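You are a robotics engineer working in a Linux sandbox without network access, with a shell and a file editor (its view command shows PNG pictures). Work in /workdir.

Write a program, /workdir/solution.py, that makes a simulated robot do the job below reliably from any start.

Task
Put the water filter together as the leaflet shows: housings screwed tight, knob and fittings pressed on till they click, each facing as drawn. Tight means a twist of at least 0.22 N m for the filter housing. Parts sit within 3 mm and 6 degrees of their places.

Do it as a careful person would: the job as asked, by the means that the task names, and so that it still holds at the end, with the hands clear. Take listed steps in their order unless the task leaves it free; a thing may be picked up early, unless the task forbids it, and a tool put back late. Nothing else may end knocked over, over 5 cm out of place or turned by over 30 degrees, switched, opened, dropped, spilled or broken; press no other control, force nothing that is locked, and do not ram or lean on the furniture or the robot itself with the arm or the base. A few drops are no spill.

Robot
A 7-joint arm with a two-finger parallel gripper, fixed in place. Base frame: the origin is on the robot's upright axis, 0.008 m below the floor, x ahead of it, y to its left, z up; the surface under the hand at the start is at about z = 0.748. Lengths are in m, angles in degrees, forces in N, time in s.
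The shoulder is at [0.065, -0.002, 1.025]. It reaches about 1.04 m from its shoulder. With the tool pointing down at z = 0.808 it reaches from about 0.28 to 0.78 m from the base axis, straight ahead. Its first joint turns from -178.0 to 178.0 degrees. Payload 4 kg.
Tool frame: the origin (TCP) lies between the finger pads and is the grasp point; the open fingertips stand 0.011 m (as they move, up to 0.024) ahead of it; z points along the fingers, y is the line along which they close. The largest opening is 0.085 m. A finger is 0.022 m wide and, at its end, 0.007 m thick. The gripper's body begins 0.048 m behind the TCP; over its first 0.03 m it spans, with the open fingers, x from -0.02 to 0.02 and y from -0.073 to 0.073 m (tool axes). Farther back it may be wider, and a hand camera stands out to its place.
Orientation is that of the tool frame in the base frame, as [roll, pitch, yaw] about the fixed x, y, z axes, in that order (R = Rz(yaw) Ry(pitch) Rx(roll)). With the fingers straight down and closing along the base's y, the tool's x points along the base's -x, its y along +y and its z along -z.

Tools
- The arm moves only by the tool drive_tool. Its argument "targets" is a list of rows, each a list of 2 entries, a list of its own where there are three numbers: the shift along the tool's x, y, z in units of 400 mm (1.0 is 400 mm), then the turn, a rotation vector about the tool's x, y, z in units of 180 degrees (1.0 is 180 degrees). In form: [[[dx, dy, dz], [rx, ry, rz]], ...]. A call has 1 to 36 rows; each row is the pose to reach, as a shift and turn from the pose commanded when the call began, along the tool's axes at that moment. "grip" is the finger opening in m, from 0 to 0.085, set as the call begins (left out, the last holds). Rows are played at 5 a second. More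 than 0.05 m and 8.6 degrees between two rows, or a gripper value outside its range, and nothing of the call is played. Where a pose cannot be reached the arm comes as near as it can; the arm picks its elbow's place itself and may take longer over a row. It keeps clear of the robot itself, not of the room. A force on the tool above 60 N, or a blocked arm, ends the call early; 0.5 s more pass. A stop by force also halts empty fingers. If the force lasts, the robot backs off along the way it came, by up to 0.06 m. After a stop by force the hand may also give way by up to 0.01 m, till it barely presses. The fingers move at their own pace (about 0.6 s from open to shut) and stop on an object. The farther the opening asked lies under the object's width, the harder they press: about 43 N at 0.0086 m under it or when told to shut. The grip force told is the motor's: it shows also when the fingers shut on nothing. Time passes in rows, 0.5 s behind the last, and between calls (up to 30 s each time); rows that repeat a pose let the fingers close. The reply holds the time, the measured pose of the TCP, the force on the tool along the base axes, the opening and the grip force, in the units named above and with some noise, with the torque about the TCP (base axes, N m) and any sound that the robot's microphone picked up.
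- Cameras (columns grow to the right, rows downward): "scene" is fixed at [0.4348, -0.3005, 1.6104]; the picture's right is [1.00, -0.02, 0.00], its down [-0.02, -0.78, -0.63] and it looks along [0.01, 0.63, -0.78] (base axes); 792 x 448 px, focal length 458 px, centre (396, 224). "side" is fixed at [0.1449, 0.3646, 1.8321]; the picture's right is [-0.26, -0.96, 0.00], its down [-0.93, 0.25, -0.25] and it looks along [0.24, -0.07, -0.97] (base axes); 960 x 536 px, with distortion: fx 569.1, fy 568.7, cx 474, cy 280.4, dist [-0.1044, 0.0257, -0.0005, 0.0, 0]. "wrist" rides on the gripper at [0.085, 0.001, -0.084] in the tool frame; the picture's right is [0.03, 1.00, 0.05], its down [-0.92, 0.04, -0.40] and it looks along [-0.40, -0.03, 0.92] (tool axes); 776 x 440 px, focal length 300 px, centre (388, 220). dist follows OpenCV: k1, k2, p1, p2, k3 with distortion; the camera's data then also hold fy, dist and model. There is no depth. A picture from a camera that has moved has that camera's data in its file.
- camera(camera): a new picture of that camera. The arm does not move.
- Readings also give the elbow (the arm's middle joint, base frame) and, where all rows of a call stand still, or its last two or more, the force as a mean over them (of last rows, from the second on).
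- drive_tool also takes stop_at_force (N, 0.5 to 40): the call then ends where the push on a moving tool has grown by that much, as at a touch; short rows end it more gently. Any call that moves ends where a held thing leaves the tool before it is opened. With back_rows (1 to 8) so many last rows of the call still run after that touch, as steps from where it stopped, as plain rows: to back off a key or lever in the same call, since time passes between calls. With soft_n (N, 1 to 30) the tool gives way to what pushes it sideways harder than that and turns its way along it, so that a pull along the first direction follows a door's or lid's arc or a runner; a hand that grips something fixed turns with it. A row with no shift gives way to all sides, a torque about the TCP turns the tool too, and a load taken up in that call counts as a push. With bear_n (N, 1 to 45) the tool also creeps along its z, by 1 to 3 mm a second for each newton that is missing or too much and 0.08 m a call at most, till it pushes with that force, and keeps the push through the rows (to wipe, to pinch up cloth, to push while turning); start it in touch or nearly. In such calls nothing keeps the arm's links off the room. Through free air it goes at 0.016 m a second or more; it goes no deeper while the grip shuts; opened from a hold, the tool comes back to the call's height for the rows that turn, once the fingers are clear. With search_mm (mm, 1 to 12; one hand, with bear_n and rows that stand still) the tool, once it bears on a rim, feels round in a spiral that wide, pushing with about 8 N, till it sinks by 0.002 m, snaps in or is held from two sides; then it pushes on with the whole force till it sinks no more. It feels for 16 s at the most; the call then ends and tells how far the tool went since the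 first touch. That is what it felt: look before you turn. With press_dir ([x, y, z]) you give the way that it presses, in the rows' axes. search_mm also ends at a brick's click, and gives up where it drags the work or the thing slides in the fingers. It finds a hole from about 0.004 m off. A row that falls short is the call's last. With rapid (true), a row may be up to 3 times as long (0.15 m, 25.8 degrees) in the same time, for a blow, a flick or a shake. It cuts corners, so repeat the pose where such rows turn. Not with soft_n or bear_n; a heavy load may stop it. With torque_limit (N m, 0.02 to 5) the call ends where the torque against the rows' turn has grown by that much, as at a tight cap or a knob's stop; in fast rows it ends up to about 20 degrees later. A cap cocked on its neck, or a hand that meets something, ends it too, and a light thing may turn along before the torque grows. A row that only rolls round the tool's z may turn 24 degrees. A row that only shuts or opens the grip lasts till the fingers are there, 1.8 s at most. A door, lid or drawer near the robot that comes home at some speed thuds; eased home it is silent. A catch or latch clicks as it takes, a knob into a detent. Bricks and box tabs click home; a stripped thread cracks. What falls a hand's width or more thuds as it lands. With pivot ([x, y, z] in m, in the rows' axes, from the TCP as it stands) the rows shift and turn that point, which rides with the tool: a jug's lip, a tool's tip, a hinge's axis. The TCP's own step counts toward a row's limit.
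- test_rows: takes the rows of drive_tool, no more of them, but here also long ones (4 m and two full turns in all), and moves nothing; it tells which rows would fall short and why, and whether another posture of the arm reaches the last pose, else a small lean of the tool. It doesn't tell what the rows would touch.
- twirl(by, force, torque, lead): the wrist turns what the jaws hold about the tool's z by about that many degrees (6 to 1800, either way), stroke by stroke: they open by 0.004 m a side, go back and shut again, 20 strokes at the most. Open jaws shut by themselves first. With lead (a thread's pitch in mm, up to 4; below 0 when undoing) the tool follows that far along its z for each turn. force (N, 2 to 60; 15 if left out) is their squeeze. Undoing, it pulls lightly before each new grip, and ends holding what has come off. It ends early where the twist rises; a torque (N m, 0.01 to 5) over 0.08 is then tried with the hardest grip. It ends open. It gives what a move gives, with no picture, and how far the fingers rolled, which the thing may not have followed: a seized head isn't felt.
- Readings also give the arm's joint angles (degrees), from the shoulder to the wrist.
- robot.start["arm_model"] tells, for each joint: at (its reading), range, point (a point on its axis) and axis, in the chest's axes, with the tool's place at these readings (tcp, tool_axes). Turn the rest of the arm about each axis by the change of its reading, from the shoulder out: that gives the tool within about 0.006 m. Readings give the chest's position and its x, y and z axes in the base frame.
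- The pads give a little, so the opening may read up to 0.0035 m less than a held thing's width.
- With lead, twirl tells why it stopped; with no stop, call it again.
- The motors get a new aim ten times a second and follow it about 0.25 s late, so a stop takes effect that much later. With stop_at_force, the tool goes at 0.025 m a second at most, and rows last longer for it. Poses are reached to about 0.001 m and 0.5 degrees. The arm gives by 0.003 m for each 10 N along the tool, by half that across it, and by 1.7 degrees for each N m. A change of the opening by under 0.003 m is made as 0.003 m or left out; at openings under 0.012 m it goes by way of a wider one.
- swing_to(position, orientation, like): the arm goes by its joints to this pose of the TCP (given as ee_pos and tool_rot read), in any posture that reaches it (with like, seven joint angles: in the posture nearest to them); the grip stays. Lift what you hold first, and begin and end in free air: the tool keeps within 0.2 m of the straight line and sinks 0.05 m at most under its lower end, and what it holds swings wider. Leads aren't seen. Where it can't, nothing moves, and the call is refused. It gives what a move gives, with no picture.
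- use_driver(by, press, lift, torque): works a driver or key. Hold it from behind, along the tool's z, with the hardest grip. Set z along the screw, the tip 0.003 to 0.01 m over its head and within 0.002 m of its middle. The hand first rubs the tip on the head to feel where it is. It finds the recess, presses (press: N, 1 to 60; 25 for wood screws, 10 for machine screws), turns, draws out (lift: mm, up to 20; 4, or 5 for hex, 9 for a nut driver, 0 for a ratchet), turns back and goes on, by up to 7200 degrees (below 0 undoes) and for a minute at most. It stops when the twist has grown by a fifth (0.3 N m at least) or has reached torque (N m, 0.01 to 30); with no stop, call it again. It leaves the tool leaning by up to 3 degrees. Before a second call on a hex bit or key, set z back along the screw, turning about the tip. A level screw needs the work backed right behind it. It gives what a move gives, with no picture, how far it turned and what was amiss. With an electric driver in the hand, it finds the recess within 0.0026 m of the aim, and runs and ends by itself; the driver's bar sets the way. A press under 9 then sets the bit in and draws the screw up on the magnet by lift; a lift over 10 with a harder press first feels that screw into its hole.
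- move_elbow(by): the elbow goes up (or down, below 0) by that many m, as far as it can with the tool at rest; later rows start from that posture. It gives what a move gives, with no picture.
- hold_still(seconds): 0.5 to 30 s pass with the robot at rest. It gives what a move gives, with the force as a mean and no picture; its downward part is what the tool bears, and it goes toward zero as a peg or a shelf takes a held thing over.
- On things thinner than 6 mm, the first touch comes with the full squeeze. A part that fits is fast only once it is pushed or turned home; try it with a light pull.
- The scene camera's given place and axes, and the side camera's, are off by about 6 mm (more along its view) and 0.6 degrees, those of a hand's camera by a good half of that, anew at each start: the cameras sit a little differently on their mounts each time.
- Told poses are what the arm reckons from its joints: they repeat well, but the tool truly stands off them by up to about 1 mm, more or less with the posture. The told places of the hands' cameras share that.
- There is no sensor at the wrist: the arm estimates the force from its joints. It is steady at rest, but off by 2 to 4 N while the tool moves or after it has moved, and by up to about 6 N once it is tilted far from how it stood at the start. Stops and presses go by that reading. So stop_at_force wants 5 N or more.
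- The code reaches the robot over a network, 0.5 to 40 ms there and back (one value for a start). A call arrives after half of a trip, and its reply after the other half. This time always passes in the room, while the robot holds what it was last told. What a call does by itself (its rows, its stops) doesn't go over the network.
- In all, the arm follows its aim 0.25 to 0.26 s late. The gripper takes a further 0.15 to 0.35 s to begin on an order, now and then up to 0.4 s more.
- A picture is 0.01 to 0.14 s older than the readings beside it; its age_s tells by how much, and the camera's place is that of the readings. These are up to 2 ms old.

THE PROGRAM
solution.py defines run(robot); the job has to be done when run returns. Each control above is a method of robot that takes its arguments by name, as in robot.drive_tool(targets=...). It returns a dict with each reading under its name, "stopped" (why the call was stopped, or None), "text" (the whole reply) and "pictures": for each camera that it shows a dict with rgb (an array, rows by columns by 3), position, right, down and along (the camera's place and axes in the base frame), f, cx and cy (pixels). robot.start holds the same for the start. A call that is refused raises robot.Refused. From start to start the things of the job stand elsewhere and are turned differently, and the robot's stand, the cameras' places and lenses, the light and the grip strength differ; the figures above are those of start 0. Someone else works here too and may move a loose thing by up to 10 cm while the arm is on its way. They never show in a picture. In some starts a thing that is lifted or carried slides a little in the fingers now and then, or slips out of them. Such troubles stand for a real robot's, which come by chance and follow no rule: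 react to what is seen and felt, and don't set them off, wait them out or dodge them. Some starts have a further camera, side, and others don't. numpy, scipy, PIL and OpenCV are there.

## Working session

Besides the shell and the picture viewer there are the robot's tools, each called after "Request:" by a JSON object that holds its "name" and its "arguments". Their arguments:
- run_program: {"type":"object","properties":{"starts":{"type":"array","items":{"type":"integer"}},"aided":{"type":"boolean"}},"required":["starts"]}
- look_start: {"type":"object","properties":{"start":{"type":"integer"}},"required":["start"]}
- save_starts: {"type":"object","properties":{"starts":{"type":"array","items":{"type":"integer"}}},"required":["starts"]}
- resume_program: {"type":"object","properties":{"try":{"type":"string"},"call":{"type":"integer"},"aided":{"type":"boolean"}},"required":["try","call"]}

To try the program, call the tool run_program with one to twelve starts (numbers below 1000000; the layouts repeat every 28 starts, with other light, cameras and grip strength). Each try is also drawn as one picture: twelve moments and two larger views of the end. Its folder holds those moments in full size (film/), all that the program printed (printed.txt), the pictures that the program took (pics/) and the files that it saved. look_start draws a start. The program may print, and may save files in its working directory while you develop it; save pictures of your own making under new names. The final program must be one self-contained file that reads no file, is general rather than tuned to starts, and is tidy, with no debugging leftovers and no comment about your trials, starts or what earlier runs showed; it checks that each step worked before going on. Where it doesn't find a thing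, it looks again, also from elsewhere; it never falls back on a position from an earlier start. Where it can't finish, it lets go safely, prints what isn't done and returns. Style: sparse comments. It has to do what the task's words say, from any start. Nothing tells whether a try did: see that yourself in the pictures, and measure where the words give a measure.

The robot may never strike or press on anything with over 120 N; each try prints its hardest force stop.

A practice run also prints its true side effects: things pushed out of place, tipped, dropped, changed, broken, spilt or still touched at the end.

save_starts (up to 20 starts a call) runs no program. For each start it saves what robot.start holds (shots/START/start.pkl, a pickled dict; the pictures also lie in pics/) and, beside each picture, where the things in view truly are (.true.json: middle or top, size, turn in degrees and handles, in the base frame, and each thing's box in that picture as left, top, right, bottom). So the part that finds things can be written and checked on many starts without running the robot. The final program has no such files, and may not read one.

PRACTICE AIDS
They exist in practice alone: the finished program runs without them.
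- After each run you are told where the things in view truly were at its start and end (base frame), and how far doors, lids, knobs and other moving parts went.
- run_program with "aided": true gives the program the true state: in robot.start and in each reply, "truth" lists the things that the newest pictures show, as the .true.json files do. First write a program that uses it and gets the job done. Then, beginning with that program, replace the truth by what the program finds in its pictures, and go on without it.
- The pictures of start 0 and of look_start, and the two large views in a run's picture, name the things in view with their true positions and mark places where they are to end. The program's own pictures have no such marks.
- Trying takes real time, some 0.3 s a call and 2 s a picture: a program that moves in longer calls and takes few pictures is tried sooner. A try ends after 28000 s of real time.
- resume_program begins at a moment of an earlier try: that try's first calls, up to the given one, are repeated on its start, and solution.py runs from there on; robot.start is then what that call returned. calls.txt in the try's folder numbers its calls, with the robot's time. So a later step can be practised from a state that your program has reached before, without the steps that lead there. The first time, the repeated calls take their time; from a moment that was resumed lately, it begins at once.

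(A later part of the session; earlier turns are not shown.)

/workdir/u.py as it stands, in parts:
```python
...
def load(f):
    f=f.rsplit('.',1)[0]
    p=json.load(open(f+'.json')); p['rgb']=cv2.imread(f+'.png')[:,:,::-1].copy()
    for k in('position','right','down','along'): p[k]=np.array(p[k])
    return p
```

```bash
cd /workdir && cat src/e_plan.py src/m_job.py src/n_steps.py
```

```text
def hand_boxes(width):
    """The room the hand takes, as (low, high) corners over x, |y| and z of the tool."""
    tip, half = fingertip_reach(width), width / 2
    return np.array([
        [(-0.011, half, tip - 0.038), (0.011, half + 0.0075, tip)],
        [(-0.008, half, tip - 0.038), (0.008, half + 0.015, tip - 0.006)],
        [(-0.0195, min(half, 0.018), -0.048), (0.0195, half + 0.03, tip - 0.036)],
        [(-0.02, 0, -0.08), (0.02, 0.064 + 0.2 * half, -0.045)],
        [(-0.038, 0, -0.11), (0.038, 0.064, -0.078)],
        [(-0.047, 0, -0.3), (0.08, 0.047, -0.11)],
        [(0.03, 0, -0.12), (0.11, 0.025, -0.072)]])


def clearance(p, R, width, cloud, floor):
    """The hand's distance from the nearest point of the cloud; 0 where it reaches under the floor."""
    boxes = hand_boxes(width)
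    corners = np.vstack([box_corners(*box.T) for box in boxes])
    if p[2] + min((corners @ R[2]).min(), (corners * [1, -1, 1] @ R[2]).min()) < floor:
        return 0.0
    local = (cloud - p) @ R
    local[:, 1] = np.abs(local[:, 1])
    outside = np.maximum(np.maximum(boxes[:, None, 0] - local, local - boxes[:, None, 1]), 0)
    return np.sqrt((outside ** 2).sum(-1).min(initial=1.0))


def grasp_pose(part, yaw, lean, roll=0.0):
    """The TCP's pose on a part; the angles are in the part's axes."""
    R = part.R @ tool_down(yaw, lean) @ rotvec([np.radians(roll), 0, 0])
    corner = 0.011 * abs(np.sin(np.radians(lean)))
    return part.grip_point - R[:, 2] * (fingertip_reach(part.width) - part.kind.grip_depth / 1000 + corner / 2), R


def as_gripped(part, p, R):
    """The part in the tool's frame, once the pads have centred and squared it."""
    held = part.seen_from(p, R)
    axis = held.R @ held.kind.grip_axis
    return held.turned(rotvec(np.cross(axis, unit(axis * [1, 0, 1]))), held.grip_point, held.grip_point * [0, -1, 0])


def tool_pose(held, foot, facing):
    R = facing @ held.R.T
    return foot - R @ held.p, R


def roomiest(kin, options, width, cloud, floor):
    """Of the options (cost, p, R, label), the one within reach that leaves the hand most room: (cost, label)."""
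    cloud = cloud[np.linalg.norm((cloud - options[0][1])[:, :2], axis=1) < 0.25]
    rated = []
    for cost, p, R, label in options:
        gap = min(clearance(p + UP * z, R, width, cloud, floor) for z in (0, 0.05))
        if gap > 0.0005:
            rated.append((cost + 8 * ramp(gap, 0.014, 0) ** 2, p, R, label))
    best = np.inf, None
    for cost, p, R, label in sorted(rated, key=lambda option: option[0]):
        if cost >= best[0]:
            break
        q = kin.posture(p + UP * 0.025, R)
        if q is not None:
            cost += 0.3 * ramp(abs(q[6]), 60, 160) + 0.7 * bool(q[2]) + ramp(q[3], 30, 8)
            best = min(best, (cost, label), key=lambda option: option[0])
    return best


class Failure(Exception):
    """The job can't go on."""


class Mishap(Exception):
    """This attempt at a step went wrong."""


class Cell:
    """The arm, its camera and what is known of the things on the table."""

    def __init__(self, robot):
        self.robot = robot
        self.arm = arm = Arm(robot)
        self.mount = np.zeros(6)
        self.first_view = View(robot.start["pictures"]["wrist"], self.mount, (arm.p, arm.R, arm.width))
        self.eye_in_tool = (self.first_view.eye - arm.p) @ arm.R
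        self.gaze_in_tool = self.first_view.axes[:, 2] @ arm.R
        self.table = 0.745
        self.base = None
        self.white = np.ones(3)
        self.loose = []
        self.fitted = []    # in the base's frame

    @property
    def mounted(self):
        return [part.carried_to(self.base.p, self.base.R) for part in self.fitted]

    def cloud(self, without=None):
        return np.vstack([part.skin for part in self.loose + self.mounted if part is not without] + [self.base.p])

    def blocking(self, body, within=0.15):
        """What may stand between the camera and this body."""
        return [part.hull for part in self.loose + self.mounted
                if part is not body and part.kind is not RING and np.linalg.norm(part.p - body.p) < within]

    def look(self):
        arm = self.arm
        return View(self.robot.camera(camera="wrist")["pictures"]["wrist"], self.mount, (arm.p, arm.R, arm.width))

    def look_at(self, target, turn, lean, height):
        """A picture of target with the TCP that high over the table; turn counts from straight outwards."""
        kin = self.arm.kin
        outwards = kin.azimuth(target)
        for tip in (0, 8, 16, 24, 32, 40):
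            R = rotvec(heading(outwards - 90) * np.radians(tip)) @ tool_down(outwards + turn, lean)
            gaze, offset = R @ self.gaze_in_tool, R @ self.eye_in_tool
            p = target + gaze * (self.table + height + offset[2] - target[2]) / gaze[2] - offset
            if kin.posture(p, R) is not None:
                self.arm.travel(p, R)
                return self.look()
        return None

    def find_base(self):
        fixed = [View(picture) for name, picture in self.robot.start["pictures"].items() if name != "wrist"]
        hints = sorted(filter(None, (spot_base(v, self.table) for v in fixed + [self.first_view])), key=lambda f: -f[0])
        places = [hint[1].p for hint in hints] + [heading(a) * 0.58 + UP * self.table for a in (45, 10, 80, -25, 115)]
        for place in places:
            view = self.look_at(place, 140, 0, 0.25)
            found = view and spot_base(view, self.table)
            if not found:
                continue
            middle = found[1].world([0, -15, 35])
            views = [view] + [self.look_at(middle, *pose) for pose in
                              ((150, 20, 0.2), (70, -10, 0.18), (-10, 0, 0.18), (-90, 15, 0.19), (-150, -12, 0.18))]
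            base, quality = calibrate([v for v in views if v], found[1], self.mount)
            log('base', base.p.round(4), round(bearing(base.R[:, 0]), 2), round(base.scale, 4), round(quality, 2), (self.mount * 1000).round(1))
            if quality > 0.6:
                self.base, self.table, self.white = base, base.p[2], plate_colour([v for v in views if v], base)
                return
            self.mount[:] = 0
        raise Failure("the filter base wasn't found")

    def track_base(self, views, pivot, spread, carried):
        base = Body(PORT_SHAPES + [(*socket[:5], "sh") for socket in SOCKET_SHAPES], self.base.p, self.base.R, self.base.scale)
        seen, quality = fit_edges(lambda x: base.turned(rot_z(x[2]), base.world(pivot), [x[0], x[1], 0]), spread, views,
                                  (5, 3, 2, 1.5), self.blocking(base) + carried)
        log('   base', views[0].tag, (1000 * (seen.world(pivot) - base.world(pivot)))[:2].round(1), round(bearing(seen.R[:, 0]) - bearing(base.R[:, 0]), 1), round(quality, 2), self.arm.q[[2, 6]])
        if quality > 0.45:
            self.base = self.base.at(seen.p, seen.R)
        return quality > 0.45

    def scan(self, centre, twist=0):
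        views = [self.look_at(centre, turn + twist, lean, 0.27) for turn, lean in ((-90, -5), (0, -18), (80, -5), (140, 0))]
        return Finder([view for view in views if view], self.white, self.base.scale)

    def survey(self, centres, kinds, radius=0.24):
        """Looks round these places for the parts that are still to be found."""
        finders = [(self.scan(centre), centre) for centre in centres]
        for kind in SEARCH_ORDER:
            wanted = kinds.count(kind) - sum(part.kind is kind for part in self.loose)
            if wanted <= 0:
                continue
            poses = standing_poses(kind, self.base.world(UP * (BOARD_TOP + kind.rest))[2])
            taken = [(self.base.world([x, 0, 0]), 0.09) for x in (-85, 0, 85)]
            taken += [(part.p, part.radius + kind.width / 2000 + 0.003) for part in self.loose]
            found = [(*hit, finder) for finder, centre in finders for hit in finder.find(kind, poses, centre, radius, taken)]
            found.sort(key=lambda hit: -hit[0])
            log(' ', kind.name, [round(hit[0], 2) for hit in found[:wanted + 2]])
            for score, part, finder in found:
                if wanted and score > 0.12 and all(np.linalg.norm(part.p - other.p) > 0.02 for other in self.loose):
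                    part = face_forward(part, finder.views) if kind is GAUGE else part
                    part, quality = fit_part(part, finder.views, self.blocking(part), (3, 2, 1.5))
                    part = along_rails(part, finder) if kind is RING else part
                    log('    ', show(part), round(quality, 2))
                    self.loose.append(part)
                    wanted -= 1


@dataclass(eq=False)
class Step:
    """Heights are those of the part's foot, in the base's mm."""
    kind: Kind
    at: np.ndarray
    mouth: float            # where it meets what takes it
    release: float          # how far down the hand brings it
    seat: float
    finish: str = "set"
    lean: float = 0.0       # the hand's best lean
    leeway: float = 14.0    # and how readily it is given up


STEPS = ([Step(RING, at, SOCKET_TOP, SOCKET_TOP, PLATE_TOP, leeway=4) for at in SOCKETS]
         + [Step(TUBE, at, 41.5, 27.7, 27.7) for at in SOCKETS]
         + [Step(kind, at, 141.5, 27.7, 27.7) for kind, at in zip(CARTRIDGES, SOCKETS)]
         + [Step(HOUSING, at, SOCKET_TOP, 40, 31.4, "screw", leeway=2) for at in SOCKETS]
         + [Step(CORE, PORTS[2], PORT_TOP, 29.5, 29.5),
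            Step(KNOB, PORTS[2], 68, 58, 56.5, "click"),
            Step(ELBOW, PORTS[0], PORT_TOP, 31, 29.5, "click", lean=24),
            Step(GAUGE, PORTS[1], PORT_TOP, 31, 29.5, "click", lean=8),
            Step(SPOUT, PORTS[3], PORT_TOP, 31, 29.5, "click")])
LEANS = (0, 8, -8, 16, -16, 24, -24, 32, -32, 40, -40)
FREE_HEIGHT = 0.24
TIGHT = 0.42    # N m, with room for the error of the reading


class Job:
    def __init__(self, robot):
        self.robot = robot
        self.cell = Cell(robot)
        self.arm, self.kin = self.cell.arm, self.cell.arm.kin
        self.todo = list(STEPS)
        self.held = None
        self.spin = 0.0

    def goal(self, step, z, held=None, spin=None):
        """The TCP's pose that has the held part's foot at height z over its seat."""
        base = self.cell.base
        return tool_pose(held or self.held, base.world(step.at + UP * z), base.R @ rot_z(self.spin if spin is None else spin))

    @property
    def carried(self):
        return self.held.carried_to(self.arm.p, self.arm.R)

    @property
    def foot_height(self):
        return self.cell.base.local(self.carried.p)[2]

    def plan_seating(self, step, held):
        poses = [(*self.goal(step, step.release, held, spin), spin) for spin in (range(0, 360, 10) if step.kind.is_round else [0])]
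        options = [(0.3 * (1 + R[:, 0] @ self.cell.base.R[:, 1]), p, R, spin) for p, R, spin in poses]
        floor = self.cell.base.world(UP * PLATE_TOP)[2]
        return roomiest(self.kin, options, held.width + 0.008, self.cell.cloud(), floor)

    def plan(self, step, part):
        """The (cost, angles) of the grasp that serves best both to take the part and to seat it."""
        kind = part.kind
        cloud, floor = self.cell.cloud(part), part.skin[:, 2].min() - kind.rest / 1000
        spins = [a for a in range(0, 360, 10) if kind is not RING or abs(wrap(a, 180)) <= 20] if kind.is_round else [0]
        choices = [(abs(lean - step.lean) / step.leeway + 0.3 * rank, yaw, lean, roll)
                   for lean in LEANS for rank, (yaw, roll) in enumerate(kind.grips)]
        best = np.inf, None
        for cost, *hand in sorted(choices):
            if cost >= best[0]:
                break
            options = [((kind is RING) * (wrap(spin, 180) / 15) ** 2, *grasp_pose(part.spun(spin), *hand), spin) for spin in spins]
            taking, spin = roomiest(self.kin, options, part.width + 0.01, cloud, floor)
            if cost + taking < best[0]:
                seating, _ = self.plan_seating(step, as_gripped(part, *grasp_pose(part, *hand)))
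                best = min(best, (cost + taking + seating, (spin, *hand)), key=lambda option: option[0])
        return best

    def must(self, went_through, trouble):
        if not went_through:
            say(self.arm, trouble)
            raise Mishap(trouble)

    def rise(self, z, pivot=None):
        p, R = self.arm.aim_p, self.arm.aim_R
        lift = UP * max(0.0, z - p[2])
        return self.arm.line(*self.kin.within_reach(p + lift, R, (p if pivot is None else pivot) + lift))

    def fetch(self, step):
        cell, arm = self.cell, self.arm
        plans = [(*self.plan(step, part), part) for part in cell.loose if part.kind is step.kind]
        if not plans:
            raise Failure(f"no {step.kind.name} was found")
        cost, angles, part = min(plans, key=lambda plan: plan[0])
        log('   plan', round(cost, 2), angles, show(part))
        if angles is None:
            raise Failure(f"the {step.kind.name} can't be gripped where it is")
        others = cell.blocking(part)
        cell.loose.remove(part)
        part, angles = part.spun(angles[0]), angles[1:]
        p, R = grasp_pose(part, *angles)
        hover = part.skin[:, 2].max() + 0.04 - p[2]
        for height, move in ((cell.table + FREE_HEIGHT - p[2], arm.travel), (hover, arm.line)):
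            p, R = grasp_pose(part, *angles)
            self.must(move(*self.kin.within_reach(p + UP * height, R, p + UP * height), grip=part.width + 0.01), "the way to it was blocked")
            view = cell.look()
            seen, quality = fit_part(part, [view], others)
            log('   look', view.tag, rel(seen, part), round(quality, 2))
            if quality < 0.5:
                raise Mishap("it has been moved")
            part = seen
        p, R = grasp_pose(part, *angles)
        self.must(arm.line(p + UP * 0.025, R, stop_at_force=10) and arm.line(p, stop_at_force=8), "the fingers met something")
        arm.grip(0)
        say(arm, '   grip')
        self.must(abs(arm.width - part.width) < 0.0035, "the grip missed it")
        self.held = as_gripped(part, arm.p, arm.R)
        keep('held', self.held); keep('part', part)
        self.must(arm.line(arm.aim_p + part.R[:, 2] * 0.022, step=0.006), "it didn't come up")

    def carry(self, step):
        cell, arm = self.cell, self.arm
        _, self.spin = self.plan_seating(step, self.held)
        top = max(cell.cloud()[:, 2].max() + 0.02, cell.base.world(UP * (step.mouth + 20))[2])
        self.must(self.rise(arm.p[2] + top - self.carried.skin[:, 2].min(), self.carried.p), "it slipped from the fingers")
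        z = cell.base.local(UP * top)[2]
        self.must(arm.travel(*self.goal(step, z)), "it slipped from the fingers")
        self.align(step, (0.004, 0.004, 1.5))

    def align(self, step, spread=(5e-4, 5e-4, 0.01)):
        """Finds the part in the fingers and the base in one picture; gives how far the aim has changed, in mm."""
        cell = self.cell
        before = cell.base.local(self.carried.p)
        view = cell.look()
        held, quality = fit_held(self.held, view)
        if quality > 0.3:
            self.held = held
        cell.track_base([view], step.at, spread, [self.carried.hull])
        self.arm.settle()
        return np.linalg.norm(cell.base.local(self.carried.p) - before)

    def lower(self, step, offset):
        """Goes down till the part is in or touches; says whether it is in."""
        p, R = self.goal(step, min(self.foot_height + 2.5, step.mouth + 3))
        self.arm.line(p + offset, R)
        p, R = self.goal(step, step.release - 1)
        self.arm.line(p + offset, R, step=0.004, stop_at_force=5)
        say(self.arm, '   down %s %.1f' % ((offset[:2] * 1000).round(1), self.foot_height))
        return self.foot_height < step.release + 4

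    def seat(self, step):
        arm = self.arm
        arm.line(*self.goal(step, self.foot_height))
        for radius, count in ((0, 1), (0.0007, 6), (0.0014, 10), (0.0022, 14)):
            for _ in range(3):
                self.must(arm.line(*self.goal(step, step.mouth + 7), step=0.015, dwell=1), "it met something on its way down")
                if self.align(step) < 1.2:
                    break
            if any(self.lower(step, heading(360 * k / count) * radius) for k in range(count)):
                return
        raise Failure(f"the {step.kind.name} doesn't go on")

    def push(self, force, travel):
        """Pushes down by steps, up to that force or travel; says whether something clicked."""
        arm = self.arm
        clicks, lowest = arm.clicks, arm.p[2] - travel
        while arm.clicks == clicks and arm.force[2] < force and arm.p[2] > lowest:
            if not arm.line(arm.aim_p - UP * 0.0025, step=0.002):
                break
        say(arm, '   push %.1f' % (1000 * (lowest + travel - arm.p[2])))
        arm.line(np.r_[arm.aim_p[:2], arm.p[2]], step=0.005)
        return arm.clicks > clicks

    def press_home(self, step):
        arm = self.arm
        part, clicked = self.carried, self.push(46, 0.004)
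        self.let_go()
        if not clicked and step.kind is not SPOUT:
            arm.grip(0)
            R = arm.aim_R
            edge = R @ [-0.011 * np.sign(R[2, 0]) * (abs(R[2, 0]) > 0.07), 0, fingertip_reach(0)]
            top = np.r_[self.cell.base.world(step.at)[:2], part.skin[:, 2].max()]
            arm.line(top - edge + UP * 0.008)
            arm.line(top - edge - UP * 0.004, step=0.003, stop_at_force=5)
            clicked = self.push(50, 0.006)
            self.rise(arm.p[2] + 0.05)
            arm.grip(part.width + 0.009)
        if not clicked:
            print('no click', step.kind.name)

    def tighten(self):
        """One slow stroke with the hardest grip; gives the twist that the housing stood."""
        arm = self.arm
        self.turn_wrist(-50)
        arm.line(arm.aim_p, rot_z(-10) @ arm.aim_R, dwell=2)
        idle = arm.twist
        arm.grip(0)
        for _ in range(10):
            arm.line(arm.aim_p, rot_z(-2.5) @ arm.aim_R, dwell=2)
            twist = arm.twist - idle
            log('    twist %.2f' % twist)
            if twist > TIGHT:
                break
        arm.grip(self.held.width + 0.012)
        return twist

    def turn_wrist(self, to):
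        arm = self.arm
        turns = np.linspace(0, arm.q[6] - to, int(abs(arm.q[6] - to) / 8) + 2)[1:]
        arm.follow([(arm.aim_p, rot_z(turn) @ arm.aim_R) for turn in turns])

    def screw_tight(self, step):
        arm = self.arm
        for _ in range(12):
            reply = arm.note(self.robot.twirl(by=720, force=20, torque=0.07, lead=2.8))
            arm.settle()
            say(arm, '   twirl %.1f' % self.foot_height)
            if "twist" in reply["text"] and self.tighten() > TIGHT:
                return self.let_go()
        raise Failure("a housing doesn't come tight")

    def let_go(self):
        part, self.held = self.held, None
        self.arm.grip(part.width + 0.009)
        self.rise(self.arm.p[2] + 0.05)

    def seat_ring(self, seated):
        """A ring that has caught on its socket is pushed down with a finger on either side."""
        arm, cell = self.arm, self.cell
        opening = 0.0457 * seated.scale + 0.002
        for attempt in range(4):
            arm.grip(0.085)
            view = cell.look()
            ring = ring_on_socket(seated, Finder([view], cell.white, seated.scale))
            log('   ring', view.tag, rel(ring, seated)); arm.line(arm.aim_p); tru(cell, seated)
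            if ring is seated:
                return
            outwards = self.kin.azimuth(seated.p)
            R = tool_down(outwards + wrap(bearing(ring.R[:, 2]) + 90 + 30 * attempt - outwards, 180))
            p = seated.p + UP * (fingertip_reach(opening) + 0.005)
            arm.line(p + UP * 0.04, R, grip=opening)
            arm.settle()
            arm.line(p + UP * 0.022, R)
            arm.line(p, step=0.004, stop_at_force=9)
            say(arm, '   ring push %.1f' % (1000 * (arm.p[2] - p[2])))
            arm.line(p + UP * 0.06)

    def inspect(self, step):
        cell, base = self.cell, self.cell.base
        part = Part(step.kind, base.world(step.at + UP * step.seat), base.R, base.scale)
        if step.kind is RING:
            self.seat_ring(part)
        view = cell.look()
        spread = [0.001, 0.001, 0.003, 0.01, 0.01, 1e-6 if part.kind.is_round else 0.06]
        seen, quality = fit_edges(lambda x: part.at(part.p + x[:3], rotvec(x[3:]) @ part.R), spread, [view], others=cell.blocking(part) + [base])
        self.rise(cell.table + FREE_HEIGHT)
        log('   check', view.tag, rel(seen, part), round(quality, 2)); tru(cell, part)
        cell.fitted.append(part.seen_from(base.p, base.R))

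    def begin(self):
        cell = self.cell
        cell.find_base()
        self.rise(cell.table + 0.27)
        beside = [rot_z(side) @ cell.base.p * [1.15, 1.15, 1] + UP * 0.03 for side in (-30, 30)]
        cell.survey(beside, [step.kind for step in self.todo])

    def run(self):
        cell = self.cell
        self.begin()
        while self.todo:
            step = self.todo[0]
            log(step.kind.name, self.arm.reply['t'], 'call', calls(self))
            for _ in range(3):
                known = list(cell.loose)
                try:
                    self.fetch(step)
                    self.carry(step)
                    self.seat(step)
                    break
                except Mishap as trouble:
                    log('  MISHAP', trouble)
                    print(step.kind.name, trouble)
                    if self.held:
                        cell.look(); self.arm.grip(0.085); self.rise(cell.table + 0.27); cell.scan(np.r_[self.arm.p[:2], cell.table]); return
                    self.arm.grip(self.arm.width + 0.01)
                    self.rise(cell.table + 0.27)
                    self.arm.grip(0.085)
                    cell.survey([part.p for part in known if part not in cell.loose], [step.kind for step in self.todo], 0.15)
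            else:
                raise Failure('no luck')
            if step.finish == "click":
                self.press_home(step)
            elif step.finish == "screw":
                self.screw_tight(step)
            else:
                self.let_go()
            self.inspect(step)
            self.todo.pop(0)


def run(robot):
    job = Job(robot)
    try:
        job.run()
    except Failure as trouble:
        print(trouble)
```

```bash
cd /workdir && cat src/x_dbg.py ed.py rs.py dev.py m.py mk.sh; ls runs; ls runs/015 | head -30
```

```text
import pickle, time
_N = [0]
np.set_printoptions(suppress=True, legacy='1.25')
def log(*a):
    with open('log.txt', 'a') as f: print(*a, file=f)
def say(a, tag=''):
    r = a.reply
    skip = ('t:', 'ee_pos', 'tool_rot', 'force:', 'torque:', 'grip_width', 'finger_force', 'joint angles', 'elbow', 'chest', 'joints allow', 'mean force')
    extra = [l.replace('the force on the tool changed by as much as was asked','touch').split('; the commanded')[0][:150] for l in r['text'].split('\n') if not l.startswith(skip)]
    log(tag, 'e', *((a.p - a.aim_p) * 1000).round(1), 'F', *r['force'], 'w', round(r['grip_width'] * 1000, 1), r['finger_force'], *extra)
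def rel(a, b):
    return '%.1f,%.1f,%.1f/%.1f,%.1f,%.1f' % (*((a.p - b.p) * 1000), *Rotation.from_matrix(a.R @ b.R.T).as_rotvec(degrees=True))
def show(p):
    return '(%.0f,%.0f,%.1f y%d t%.1f)' % (*(p.p * 1000), bearing(p.R[:, 0]), np.degrees(np.arccos(min(1, p.R[2, 2]))))
def tru(c, part):
    n = {'white cartridge': 'white se', 'black cartridge': 'black ca', 'orange cartridge': 'orange c'}.get(part.kind.name, part.kind.name[:8])
    l = [t for t in _T[0] if t['name'][:8] == n]
    if l:
        t = min(l, key=lambda t: np.linalg.norm(np.array(t['centre'][:2]) - part.p[:2]))
        log('   truth', c.base.local(np.array(t['centre'])).round(1)[:2], 'yaw', round(wrap(t['yaw'] - bearing(c.base.R[:, 0])), 1), 'tilt', t['tilt'], ((np.array(t['foot_top_z']) - c.table) * 1000 / c.base.scale).round(1))
_T = [[]]; _C = [0]
def calls(job):
    with open('state%d.pkl' % _C[0], 'wb') as f:
        pack = lambda l: [(p.kind.name, p.p, p.R) for p in l]; c = job.cell
        pickle.dump(dict(mount=c.mount, base=(c.base.p, c.base.R, c.base.scale), white=c.white, loose=pack(c.loose), fitted=pack(c.fitted), todo=len(job.todo)), f)
    return _C[0]
class Counting:
    def __init__(s, robot):
        s.r = robot; s.start = dict(robot.start); s.Refused = robot.Refused
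        if 'START' in globals():
            import base64; s.start = pickle.loads(base64.b64decode(START)); s.start['pictures']['wrist']['rgb'] = np.zeros((440, 776, 3), np.uint8)
    def __getattr__(s, name):
        def call(**k):
            _C[0] += 1; out = getattr(s.r, name)(**k); _T[0] = out.get('truth') or _T[0]; return out
        return call
_run = run
def run(robot):
    r = Counting(robot)
    with open('start.pkl', 'wb') as f: pickle.dump(dict(r.start, pictures={'wrist': {k: v for k, v in r.start['pictures']['wrist'].items() if k != 'rgb'}}), f)
    _run(r)
_look = Cell.look
def look(self):
    v = _look(self); _N[0] += 1
    with open('hands.pkl', 'ab') as f: pickle.dump((v.hand, self.mount.copy(), self.base and (self.base.p, self.base.R, self.base.scale)), f)
    v.tag = _N[0]
    return v
Cell.look = look
def restore(job, blob):
    import base64
    s = pickle.loads(base64.b64decode(blob)); c = job.cell; K = {k.name: k for k in SEARCH_ORDER}
    c.mount[:] = s['mount']; c.base = Body(PORT_SHAPES + SOCKET_SHAPES, *s['base']); c.table = c.base.p[2]; c.white = s['white']
    c.loose, c.fitted = ([Part(K[n], p, R, c.base.scale) for n, p, R in s[k]] for k in ('loose', 'fitted'))
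    job.todo = job.todo[-s['todo']:]; a = job.arm; a.note(job.robot.hold_still(seconds=0.5)); a.aim_p, a.aim_R = a.p, a.R
def keep(tag, p):
    with open('keep.pkl', 'ab') as f: pickle.dump((tag, _N[0], p.kind.name, p.p, p.R), f)
def sub(f,a,b):
    f='/workdir/src/'+f+'.py'; s=open(f).read(); assert s.count(a)==1,(f,a,s.count(a)); open(f,'w').write(s.replace(a,b))
def between(f,a,z,b):
    f='/workdir/src/'+f+'.py'; s=open(f).read(); assert s.count(a)==1,(f,a,s.count(a)); i=s.index(a); j=s.index(z,i+1) if z else len(s); open(f,'w').write(s[:i]+b+s[j:])
# rs.py run call [extra.py] : builds solution.py that resumes from the saved state
import sys,base64,subprocess,glob,pickle,os
d=glob.glob(f'runs/{sys.argv[1]}')[0]
subprocess.run(['sh','mk.sh'])
s=open('solution.py').read()
st=pickle.load(open(d+'/start.pkl' if os.path.exists(d+'/start.pkl') else 'shots/%s/start.pkl'%d.split('start')[1],'rb'))
st['pictures']={'wrist':{k:v for k,v in st['pictures']['wrist'].items() if k!='rgb'}}
s+='\nSTART=%r\nBLOB=%r\n_C[0]=%s\nJob.begin=lambda job: restore(job,BLOB)\n'%(base64.b64encode(pickle.dumps(st)),base64.b64encode(open(f'{d}/state{sys.argv[2]}.pkl','rb').read()),sys.argv[2])
if len(sys.argv)>3: s+=open(sys.argv[3]).read()
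open('solution.py','w').write(s)
import glob,json,pickle,time,sys
for _f in sorted(glob.glob('/workdir/src/[a-w]_*.py')): exec(compile(open(_f).read(),_f,'exec'))
import u
np.set_printoptions(suppress=True,linewidth=170)
def wviews(run,mount=None,width=0.085):
    fs=sorted(glob.glob(f'/workdir/runs/{run}*/pics/*wrist.png')); out=[]
    st=int(fs[0].split('start')[1].split('/')[0]); s=u.start(st)
    v0=View(s['pictures']['wrist']); R0=Rotation.from_euler('xyz',s['tool_rot'],degrees=True).as_matrix()
    for f in fs:
        v=View(u.load(f),mount); R=v.told_axes@v0.told_axes.T@R0
        v.hand=(v.told_eye-R@R0.T@(v0.told_eye-s['ee_pos']),R,width); out.append(v)
    return out
def draw(views,bodies,size=380,cols=4,others=(),out='v/z.png',pad=10,centre=None,dots=True):
    ims=[]
    for k,v in enumerate(views):
        bs=bodies[k] if isinstance(bodies[0],list) else bodies
        px=np.vstack([v.project(b.world(b.outline(v,others)[0])) for b in bs]); ok=sample(v.clear,px)>0.99
        q=px[(px[:,0]>0)&(px[:,0]<v.rgb.shape[1])&(px[:,1]>0)&(px[:,1]<v.rgb.shape[0])]
        if len(q)==0: q=px
        lo,hi=q.min(0)-pad,q.max(0)+pad; s=size/(hi-lo).max(); c=(lo+hi)/2
        M=np.array([[-s,0,size/2+s*c[0]],[0,-s,size/2+s*c[1]]])
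        im=cv2.warpAffine((255*(v.rgb[:,:,::-1]/255)**0.8).astype(np.uint8),M,(size,size),flags=cv2.INTER_CUBIC)
        if dots:
            for p,o in zip(px@M[:,:2].T+M[:,2],ok):
                if abs(p).max()<2000: cv2.circle(im,tuple((p*16).astype(int).tolist()),12,(0,255,0) if o else (255,0,255),-1,cv2.LINE_AA,4)
        cv2.putText(im,str(getattr(v,'tag',k)),(3,14),0,0.45,(0,255,255),1); ims.append(im)
    cols=min(cols,len(ims))
    while len(ims)%cols: ims.append(ims[0]*0)
    cv2.imwrite(out,np.vstack([np.hstack(ims[k:k+cols]) for k in range(0,len(ims),cols)]))
def attach(shape,pts):
    idx=np.full(len(pts),-1); T=np.zeros(len(pts)); H=np.zeros(len(pts),bool); N=np.zeros((len(pts),3))
    for k,(a,b,ra,rb,bore,e) in enumerate(shape):
        if not e: continue
        t=(pts-a)@(b-a)/((b-a)@(b-a)); d=pts-a-t[:,None]*(b-a); off=np.linalg.norm(d,axis=1)
        for h,r in ((0,ra+(rb-ra)*t),(1,bore)):
            m=(abs(off-r)<1e-4)&(t>-1e-6)&(t<1+1e-6)&(idx<0)
            idx[m]=k;T[m]=t[m];H[m]=h;N[m]=d[m]/(off[m,None]+1e-9)
    assert (idx>=0).all()
    def f(shape):
        A=np.array([r[0] for r in shape])[idx];B=np.array([r[1] for r in shape])[idx];R=np.array([r[2:5] for r in shape])[idx]
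        return A+(B-A)*T[:,None]+N*np.where(H,R[:,2],R[:,0]+(R[:,1]-R[:,0])*T)[:,None]
    return f
def bundle(make,g,views,mount,free,reaches,fit_mount=True,per_view=0,others=()):
    """g: dict of params; free: dict name->sigma"""
    names=list(free); sig=np.array([free[n] for n in names]); g0=dict(g); m0=mount.copy()
    ms=np.array([.004]*3+[.007]*3)*(1 if fit_mount else 1e-6); eyes=[v.told_eye.copy() for v in views]
    x=np.zeros(len(names)+6+(3*len(views) if per_view else 0))
    def setup(y):
        for n,s,k in zip(names,sig,y): g[n]=g0[n]+s*k
        mount[:]=m0+y[len(names):len(names)+6]*ms
        if per_view:
            for v,e,d in zip(views,eyes,y[len(names)+6:].reshape(-1,3)): v.told_eye=e+d*per_view
        return make(g)
    for reach in reaches:
        b=setup(x); M=[match_edges(v,b,reach,others) for v in views]; w=np.concatenate([m[3] for m in M]); F=[attach(b.shape,m[0]) for m in M]
        def res(y):
            b=setup(y); e=np.concatenate([edge_errors(v,b,(f(b.shape),)+m[1:]) for v,m,f in zip(views,M,F)]); s=.25*reach
            return np.r_[np.sign(e)*s*np.sqrt(np.log1p((e/s)**2))*w,y]
        x=least_squares(res,x,method='lm',xtol=1e-4,ftol=1e-4).x
    b=setup(x)
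    print('med',[np.median(np.abs(edge_errors(v,b,(f(b.shape),)+m[1:]))).round(2).item() for v,m,f in zip(views,M,F)])
    if per_view: print('shift',(x[len(names)+6:].reshape(-1,3)*per_view*1000).round(2).tolist())
    print({n:round(float(g[n]),2) for n in names},'mount',(mount[:3]*1000).round(2),np.degrees(mount[3:]).round(2))
    return b
def log(*a): pass
def rviews(run):
    d=sorted(glob.glob(f'/workdir/runs/{run}'))[0]; H=[]
    with open(d+'/hands.pkl','rb') as f:
        while 1:
            try: H.append(pickle.load(f))
            except EOFError: break
    fs=sorted(glob.glob(d+'/pics/*wrist.png'),key=lambda f:int(f.split('/')[-1].split('_')[0]))[-len(H):]; mount=H[-1][1].copy()
    class Lazy(list):
        def __getitem__(s,k):
            if isinstance(k,slice): return [s[i] for i in range(*k.indices(len(H)+1)) if i]
            v=View(u.load(fs[k-1]),mount,H[k-1][0]); v.tag=k; return v
        def __len__(s): return len(H)+1
    return Lazy(),Body(PORT_SHAPES+SOCKET_SHAPES,*H[-1][2]),mount
TN={'white cartridge':'white se','black cartridge':'black ca','orange cartridge':'orange c'}
def terr(part,T):
    n=TN.get(part.kind.name,part.kind.name[:8]); c=[t for t in T if t['name'][:8]==n]
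    if not c: return '(%.3f,%.3f,%d)'%(*part.p[:2],bearing(part.R[:,0]))
    p=part.world([-12.5,0,0]) if part.kind is ELBOW else part.p
    t=min(c,key=lambda t:np.linalg.norm((p-t['centre'])[:2]))
    return '%d'%(np.linalg.norm((p-t['centre'])[:2])*1000)+('/%d'%wrap(bearing(part.R[:,0])-t['yaw']) if part.kind.grip_yaws else '')
def rel(a, b):
    return '%.1f,%.1f,%.1f/%.1f,%.1f,%.1f' % (*((a.p - b.p) * 1000), *Rotation.from_matrix(a.R @ b.R.T).as_rotvec(degrees=True))
def kept(run):
    out=[]
    with open(glob.glob(f'/workdir/runs/{run}')[0]+'/keep.pkl','rb') as f:
        while 1:
            try: out.append(pickle.load(f))
            except EOFError: return out
def shape_fit(shape,g,free,items,reaches=(4,3,2,1.5),spread=(1e-3,3e-4,2e-4,.005,.015,.005)):
    """items: (view, part, others); every item has its own small pose error"""
    names=list(free); sig=np.array([free[n] for n in names]); g0=dict(g); n=len(names); x=np.zeros(n+6*len(items))
    def setup(y):
        for k,s,d in zip(names,sig,y): g[k]=g0[k]+s*d
        out=[]
        for (v,p,o),d in zip(items,y[n:].reshape(-1,6)*spread):
            b=p.turned(rotvec(d[3:]),p.grip_point,d[:3]); b.shape=shape(g); out.append(b)
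        return out
    for reach in reaches:
        B=setup(x); M=[match_edges(v,b,reach,o) for (v,p,o),b in zip(items,B)]; w=np.concatenate([m[3] for m in M]); F=[attach(b.shape,m[0]) for b,m in zip(B,M)]
        def err(y): return [edge_errors(it[0],b,(f(b.shape),)+m[1:]) for it,b,m,f in zip(items,setup(y),M,F)]
        def res(y):
            e=np.concatenate(err(y))/(.25*reach); return np.r_[np.sign(e)*np.sqrt(np.log1p(e**2))*w*.6,y]
        x=least_squares(res,x,method='lm',xtol=1e-4,ftol=1e-4).x
    print({k:round(float(g[k]),2) for k in names},[float(((abs(e)<.8)&(m[3]>.2)).mean().round(2)) for e,m in zip(err(x),M)])
    print((x[n:].reshape(-1,6)*spread*[1e3,1e3,1e3,57,57,57])[:,[0,2,4]].round(1).tolist())
    return setup(x)
import sys,cv2,glob,numpy as np
# m.py dir scale cols x0 y0 x1 y1 idx...   (pictures turned upright)
d=sys.argv[1]; s=float(sys.argv[2]); cols=int(sys.argv[3]); x0,y0,x1,y1=map(int,sys.argv[4:8])
fs=sorted(glob.glob(f'runs/{d}*/pics/*wrist.png'))
ims=[]
for i in sys.argv[8:]:
    im=cv2.imread(fs[int(i)])[y0:y1,x0:x1][::-1,::-1]
    im=cv2.resize(im,None,fx=s,fy=s,interpolation=cv2.INTER_CUBIC if s>=1 else cv2.INTER_AREA); cv2.putText(im,i,(5,20),0,0.6,(0,255,255),1); ims.append(im)
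while len(ims)%cols: ims.append(ims[0]*0)
cv2.imwrite('v/z.png',np.vstack([np.hstack(ims[k:k+cols]) for k in range(0,len(ims),cols)]))
cat src/[a-x]_*.py $1 > solution.py
003_start0
004_start0
006_start0
006_start1
006_start11
006_start12
006_start18
006_start22
006_start5
006_start8
007_start0
008_start1
009_start1
010_start1
011_start1
012_start1
013_start1
014_start1
015_start0
015_start2
015_start3
015_start5
016_start2ls: cannot access 'runs/015': No such file or directory
```

View /workdir/start0/pics/000_scene.png

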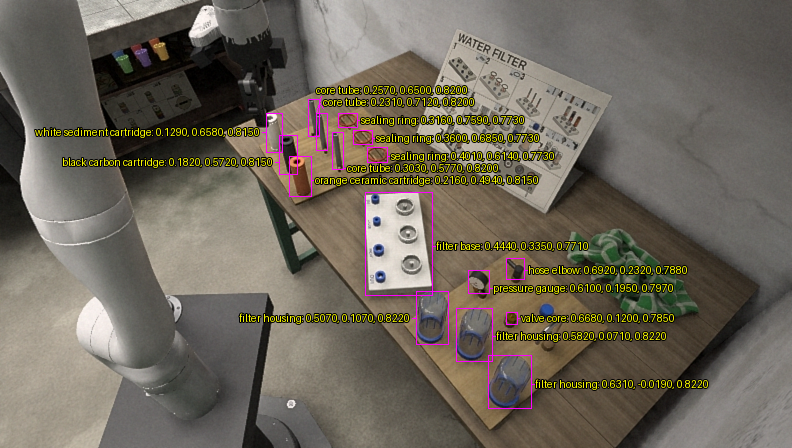

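```bash
cd /workdir && ls v | head -50; ls runs/006_start1/pics | head -40; cat u.py; python -c "
import json
t=json.load(open('shots/3/pics/000_scene.true.json'))
print([x['name'] for x in (t if isinstance(t,list) else t['things'])])
"; ls shots/3 shots/3/pics
```

```text
scene_0.jpg
scene_12.jpg
scene_18.jpg
scene_24.jpg
scene_6.jpg
side_0.jpg
side_12.jpg
side_18.jpg
side_24.jpg
side_6.jpg
wrist_0.jpg
wrist_12.jpg
wrist_18.jpg
wrist_24.jpg
wrist_6.jpg
z.png
z1.png
000_scene.json
000_scene.png
000_side.json
000_side.png
000_wrist.json
000_wrist.png
003_wrist.json
003_wrist.png
007_wrist.json
007_wrist.png
010_wrist.json
010_wrist.png
014_wrist.json
014_wrist.png
018_wrist.json
018_wrist.png
022_wrist.json
022_wrist.png
027_wrist.json
027_wrist.png
030_wrist.json
030_wrist.png
034_wrist.json
034_wrist.png
037_wrist.json
037_wrist.png
041_wrist.json
041_wrist.png
045_wrist.json
045_wrist.png
import numpy as np, cv2, pickle, json, glob
def ray(p,u,v):
    x=(u-p['cx'])/p['f']; y=(v-p['cy'])/p.get('fy',p['f'])
    if 'dist' in p:
        K=np.eye(3); x,y=cv2.undistortPoints(np.array([[[x,y]]],float),K,np.array(p['dist'],float))[0,0]
    d=np.array(p['along'])+x*np.array(p['right'])+y*np.array(p['down'])
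    return np.array(p['position'],float),d/np.linalg.norm(d)
def tri(rays):
    A=np.zeros((3,3));b=np.zeros(3)
    for o,d in rays:
        M=np.eye(3)-np.outer(d,d);A+=M;b+=M@o
    return np.linalg.solve(A,b)
def start(i): return pickle.load(open(f'shots/{i}/start.pkl','rb'))
def load(f):
    f=f.rsplit('.',1)[0]
    p=json.load(open(f+'.json')); p['rgb']=cv2.imread(f+'.png')[:,:,::-1].copy()
    for k in('position','right','down','along'): p[k]=np.array(p[k])
    return p
['filter base', 'sealing ring', 'core tube', 'white sediment cartridge', 'sealing ring', 'core tube', 'black carbon cartridge', 'sealing ring', 'core tube', 'orange ceramic cartridge', 'valve core', 'filter housing', 'filter housing', 'filter housing', 'hose elbow', 'pressure gauge']
shots/3:
pics
start.pkl

shots/3/pics:
000_scene.json
000_scene.png
000_scene.true.json
000_side.json
000_side.png
000_side.true.json
000_wrist.json
000_wrist.png
000_wrist.true.json
```

```bash
cd /workdir && cat > t16.py <<'E'
exec(open('dev.py').read())
sift=cv2.SIFT_create(contrastThreshold=0.01)
def prep(im): return cv2.resize(im,None,fx=2.5,fy=2.5,interpolation=cv2.INTER_CUBIC)
im0=cv2.imread('shots/0/pics/000_scene.png')
H=cv2.getPerspectiveTransform(np.float32([[457,29],[614,96],[545,212],[432,137]]),np.float32([[0,0],[420,0],[420,360],[0,360]]))
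ref=cv2.warpPerspective(im0,H,(420,360),flags=cv2.INTER_CUBIC); k0,d0=sift.detectAndCompute(ref,None)
out=[]
for s in list(range(30))+[56,57]:
    im=prep(cv2.imread(f'shots/{s}/pics/000_scene.png')); k,d=sift.detectAndCompute(im,None)
    m=[a for a,b in cv2.BFMatcher().knnMatch(d0,d,2) if a.distance<0.85*b.distance]
    Hh,inl=cv2.findHomography(np.float32([k[a.trainIdx].pt for a in m]),np.float32([k0[a.queryIdx].pt for a in m]),cv2.USAC_MAGSAC,5,maxIters=50000)
    print(s,inl.sum(),end='; ')
    if inl.sum()>14:
        w=cv2.warpPerspective(im,Hh,(420,360),flags=cv2.INTER_CUBIC); w=cv2.resize(w,(280,240),interpolation=cv2.INTER_AREA)
        w=np.clip(w*(230/np.percentile(w,90,axis=(0,1))),0,255).astype(np.uint8); cv2.putText(w,str(s),(230,20),0,0.6,(0,0,255),2); out.append(w)
while len(out)%6: out.append(out[0]*0)
cv2.imwrite('v/z.png',np.vstack([np.hstack(out[k:k+6]) for k in range(0,len(out),6)]))
E
python t16.py
```

```text
0 1501; 1 470; 2 255; 3 420; 4 295; 5 264; 6 249; 7 290; 8 376; 9 284; 10 455; 11 393; 12 313; 13 342; 14 365; 15 343; 16 474; 17 279; 18 268; 19 508; 20 417; 21 275; 22 401; 23 504; 24 462; 25 419; 26 283; 27 381; 28 291; 29 411; 56 253; 57 502; 
```

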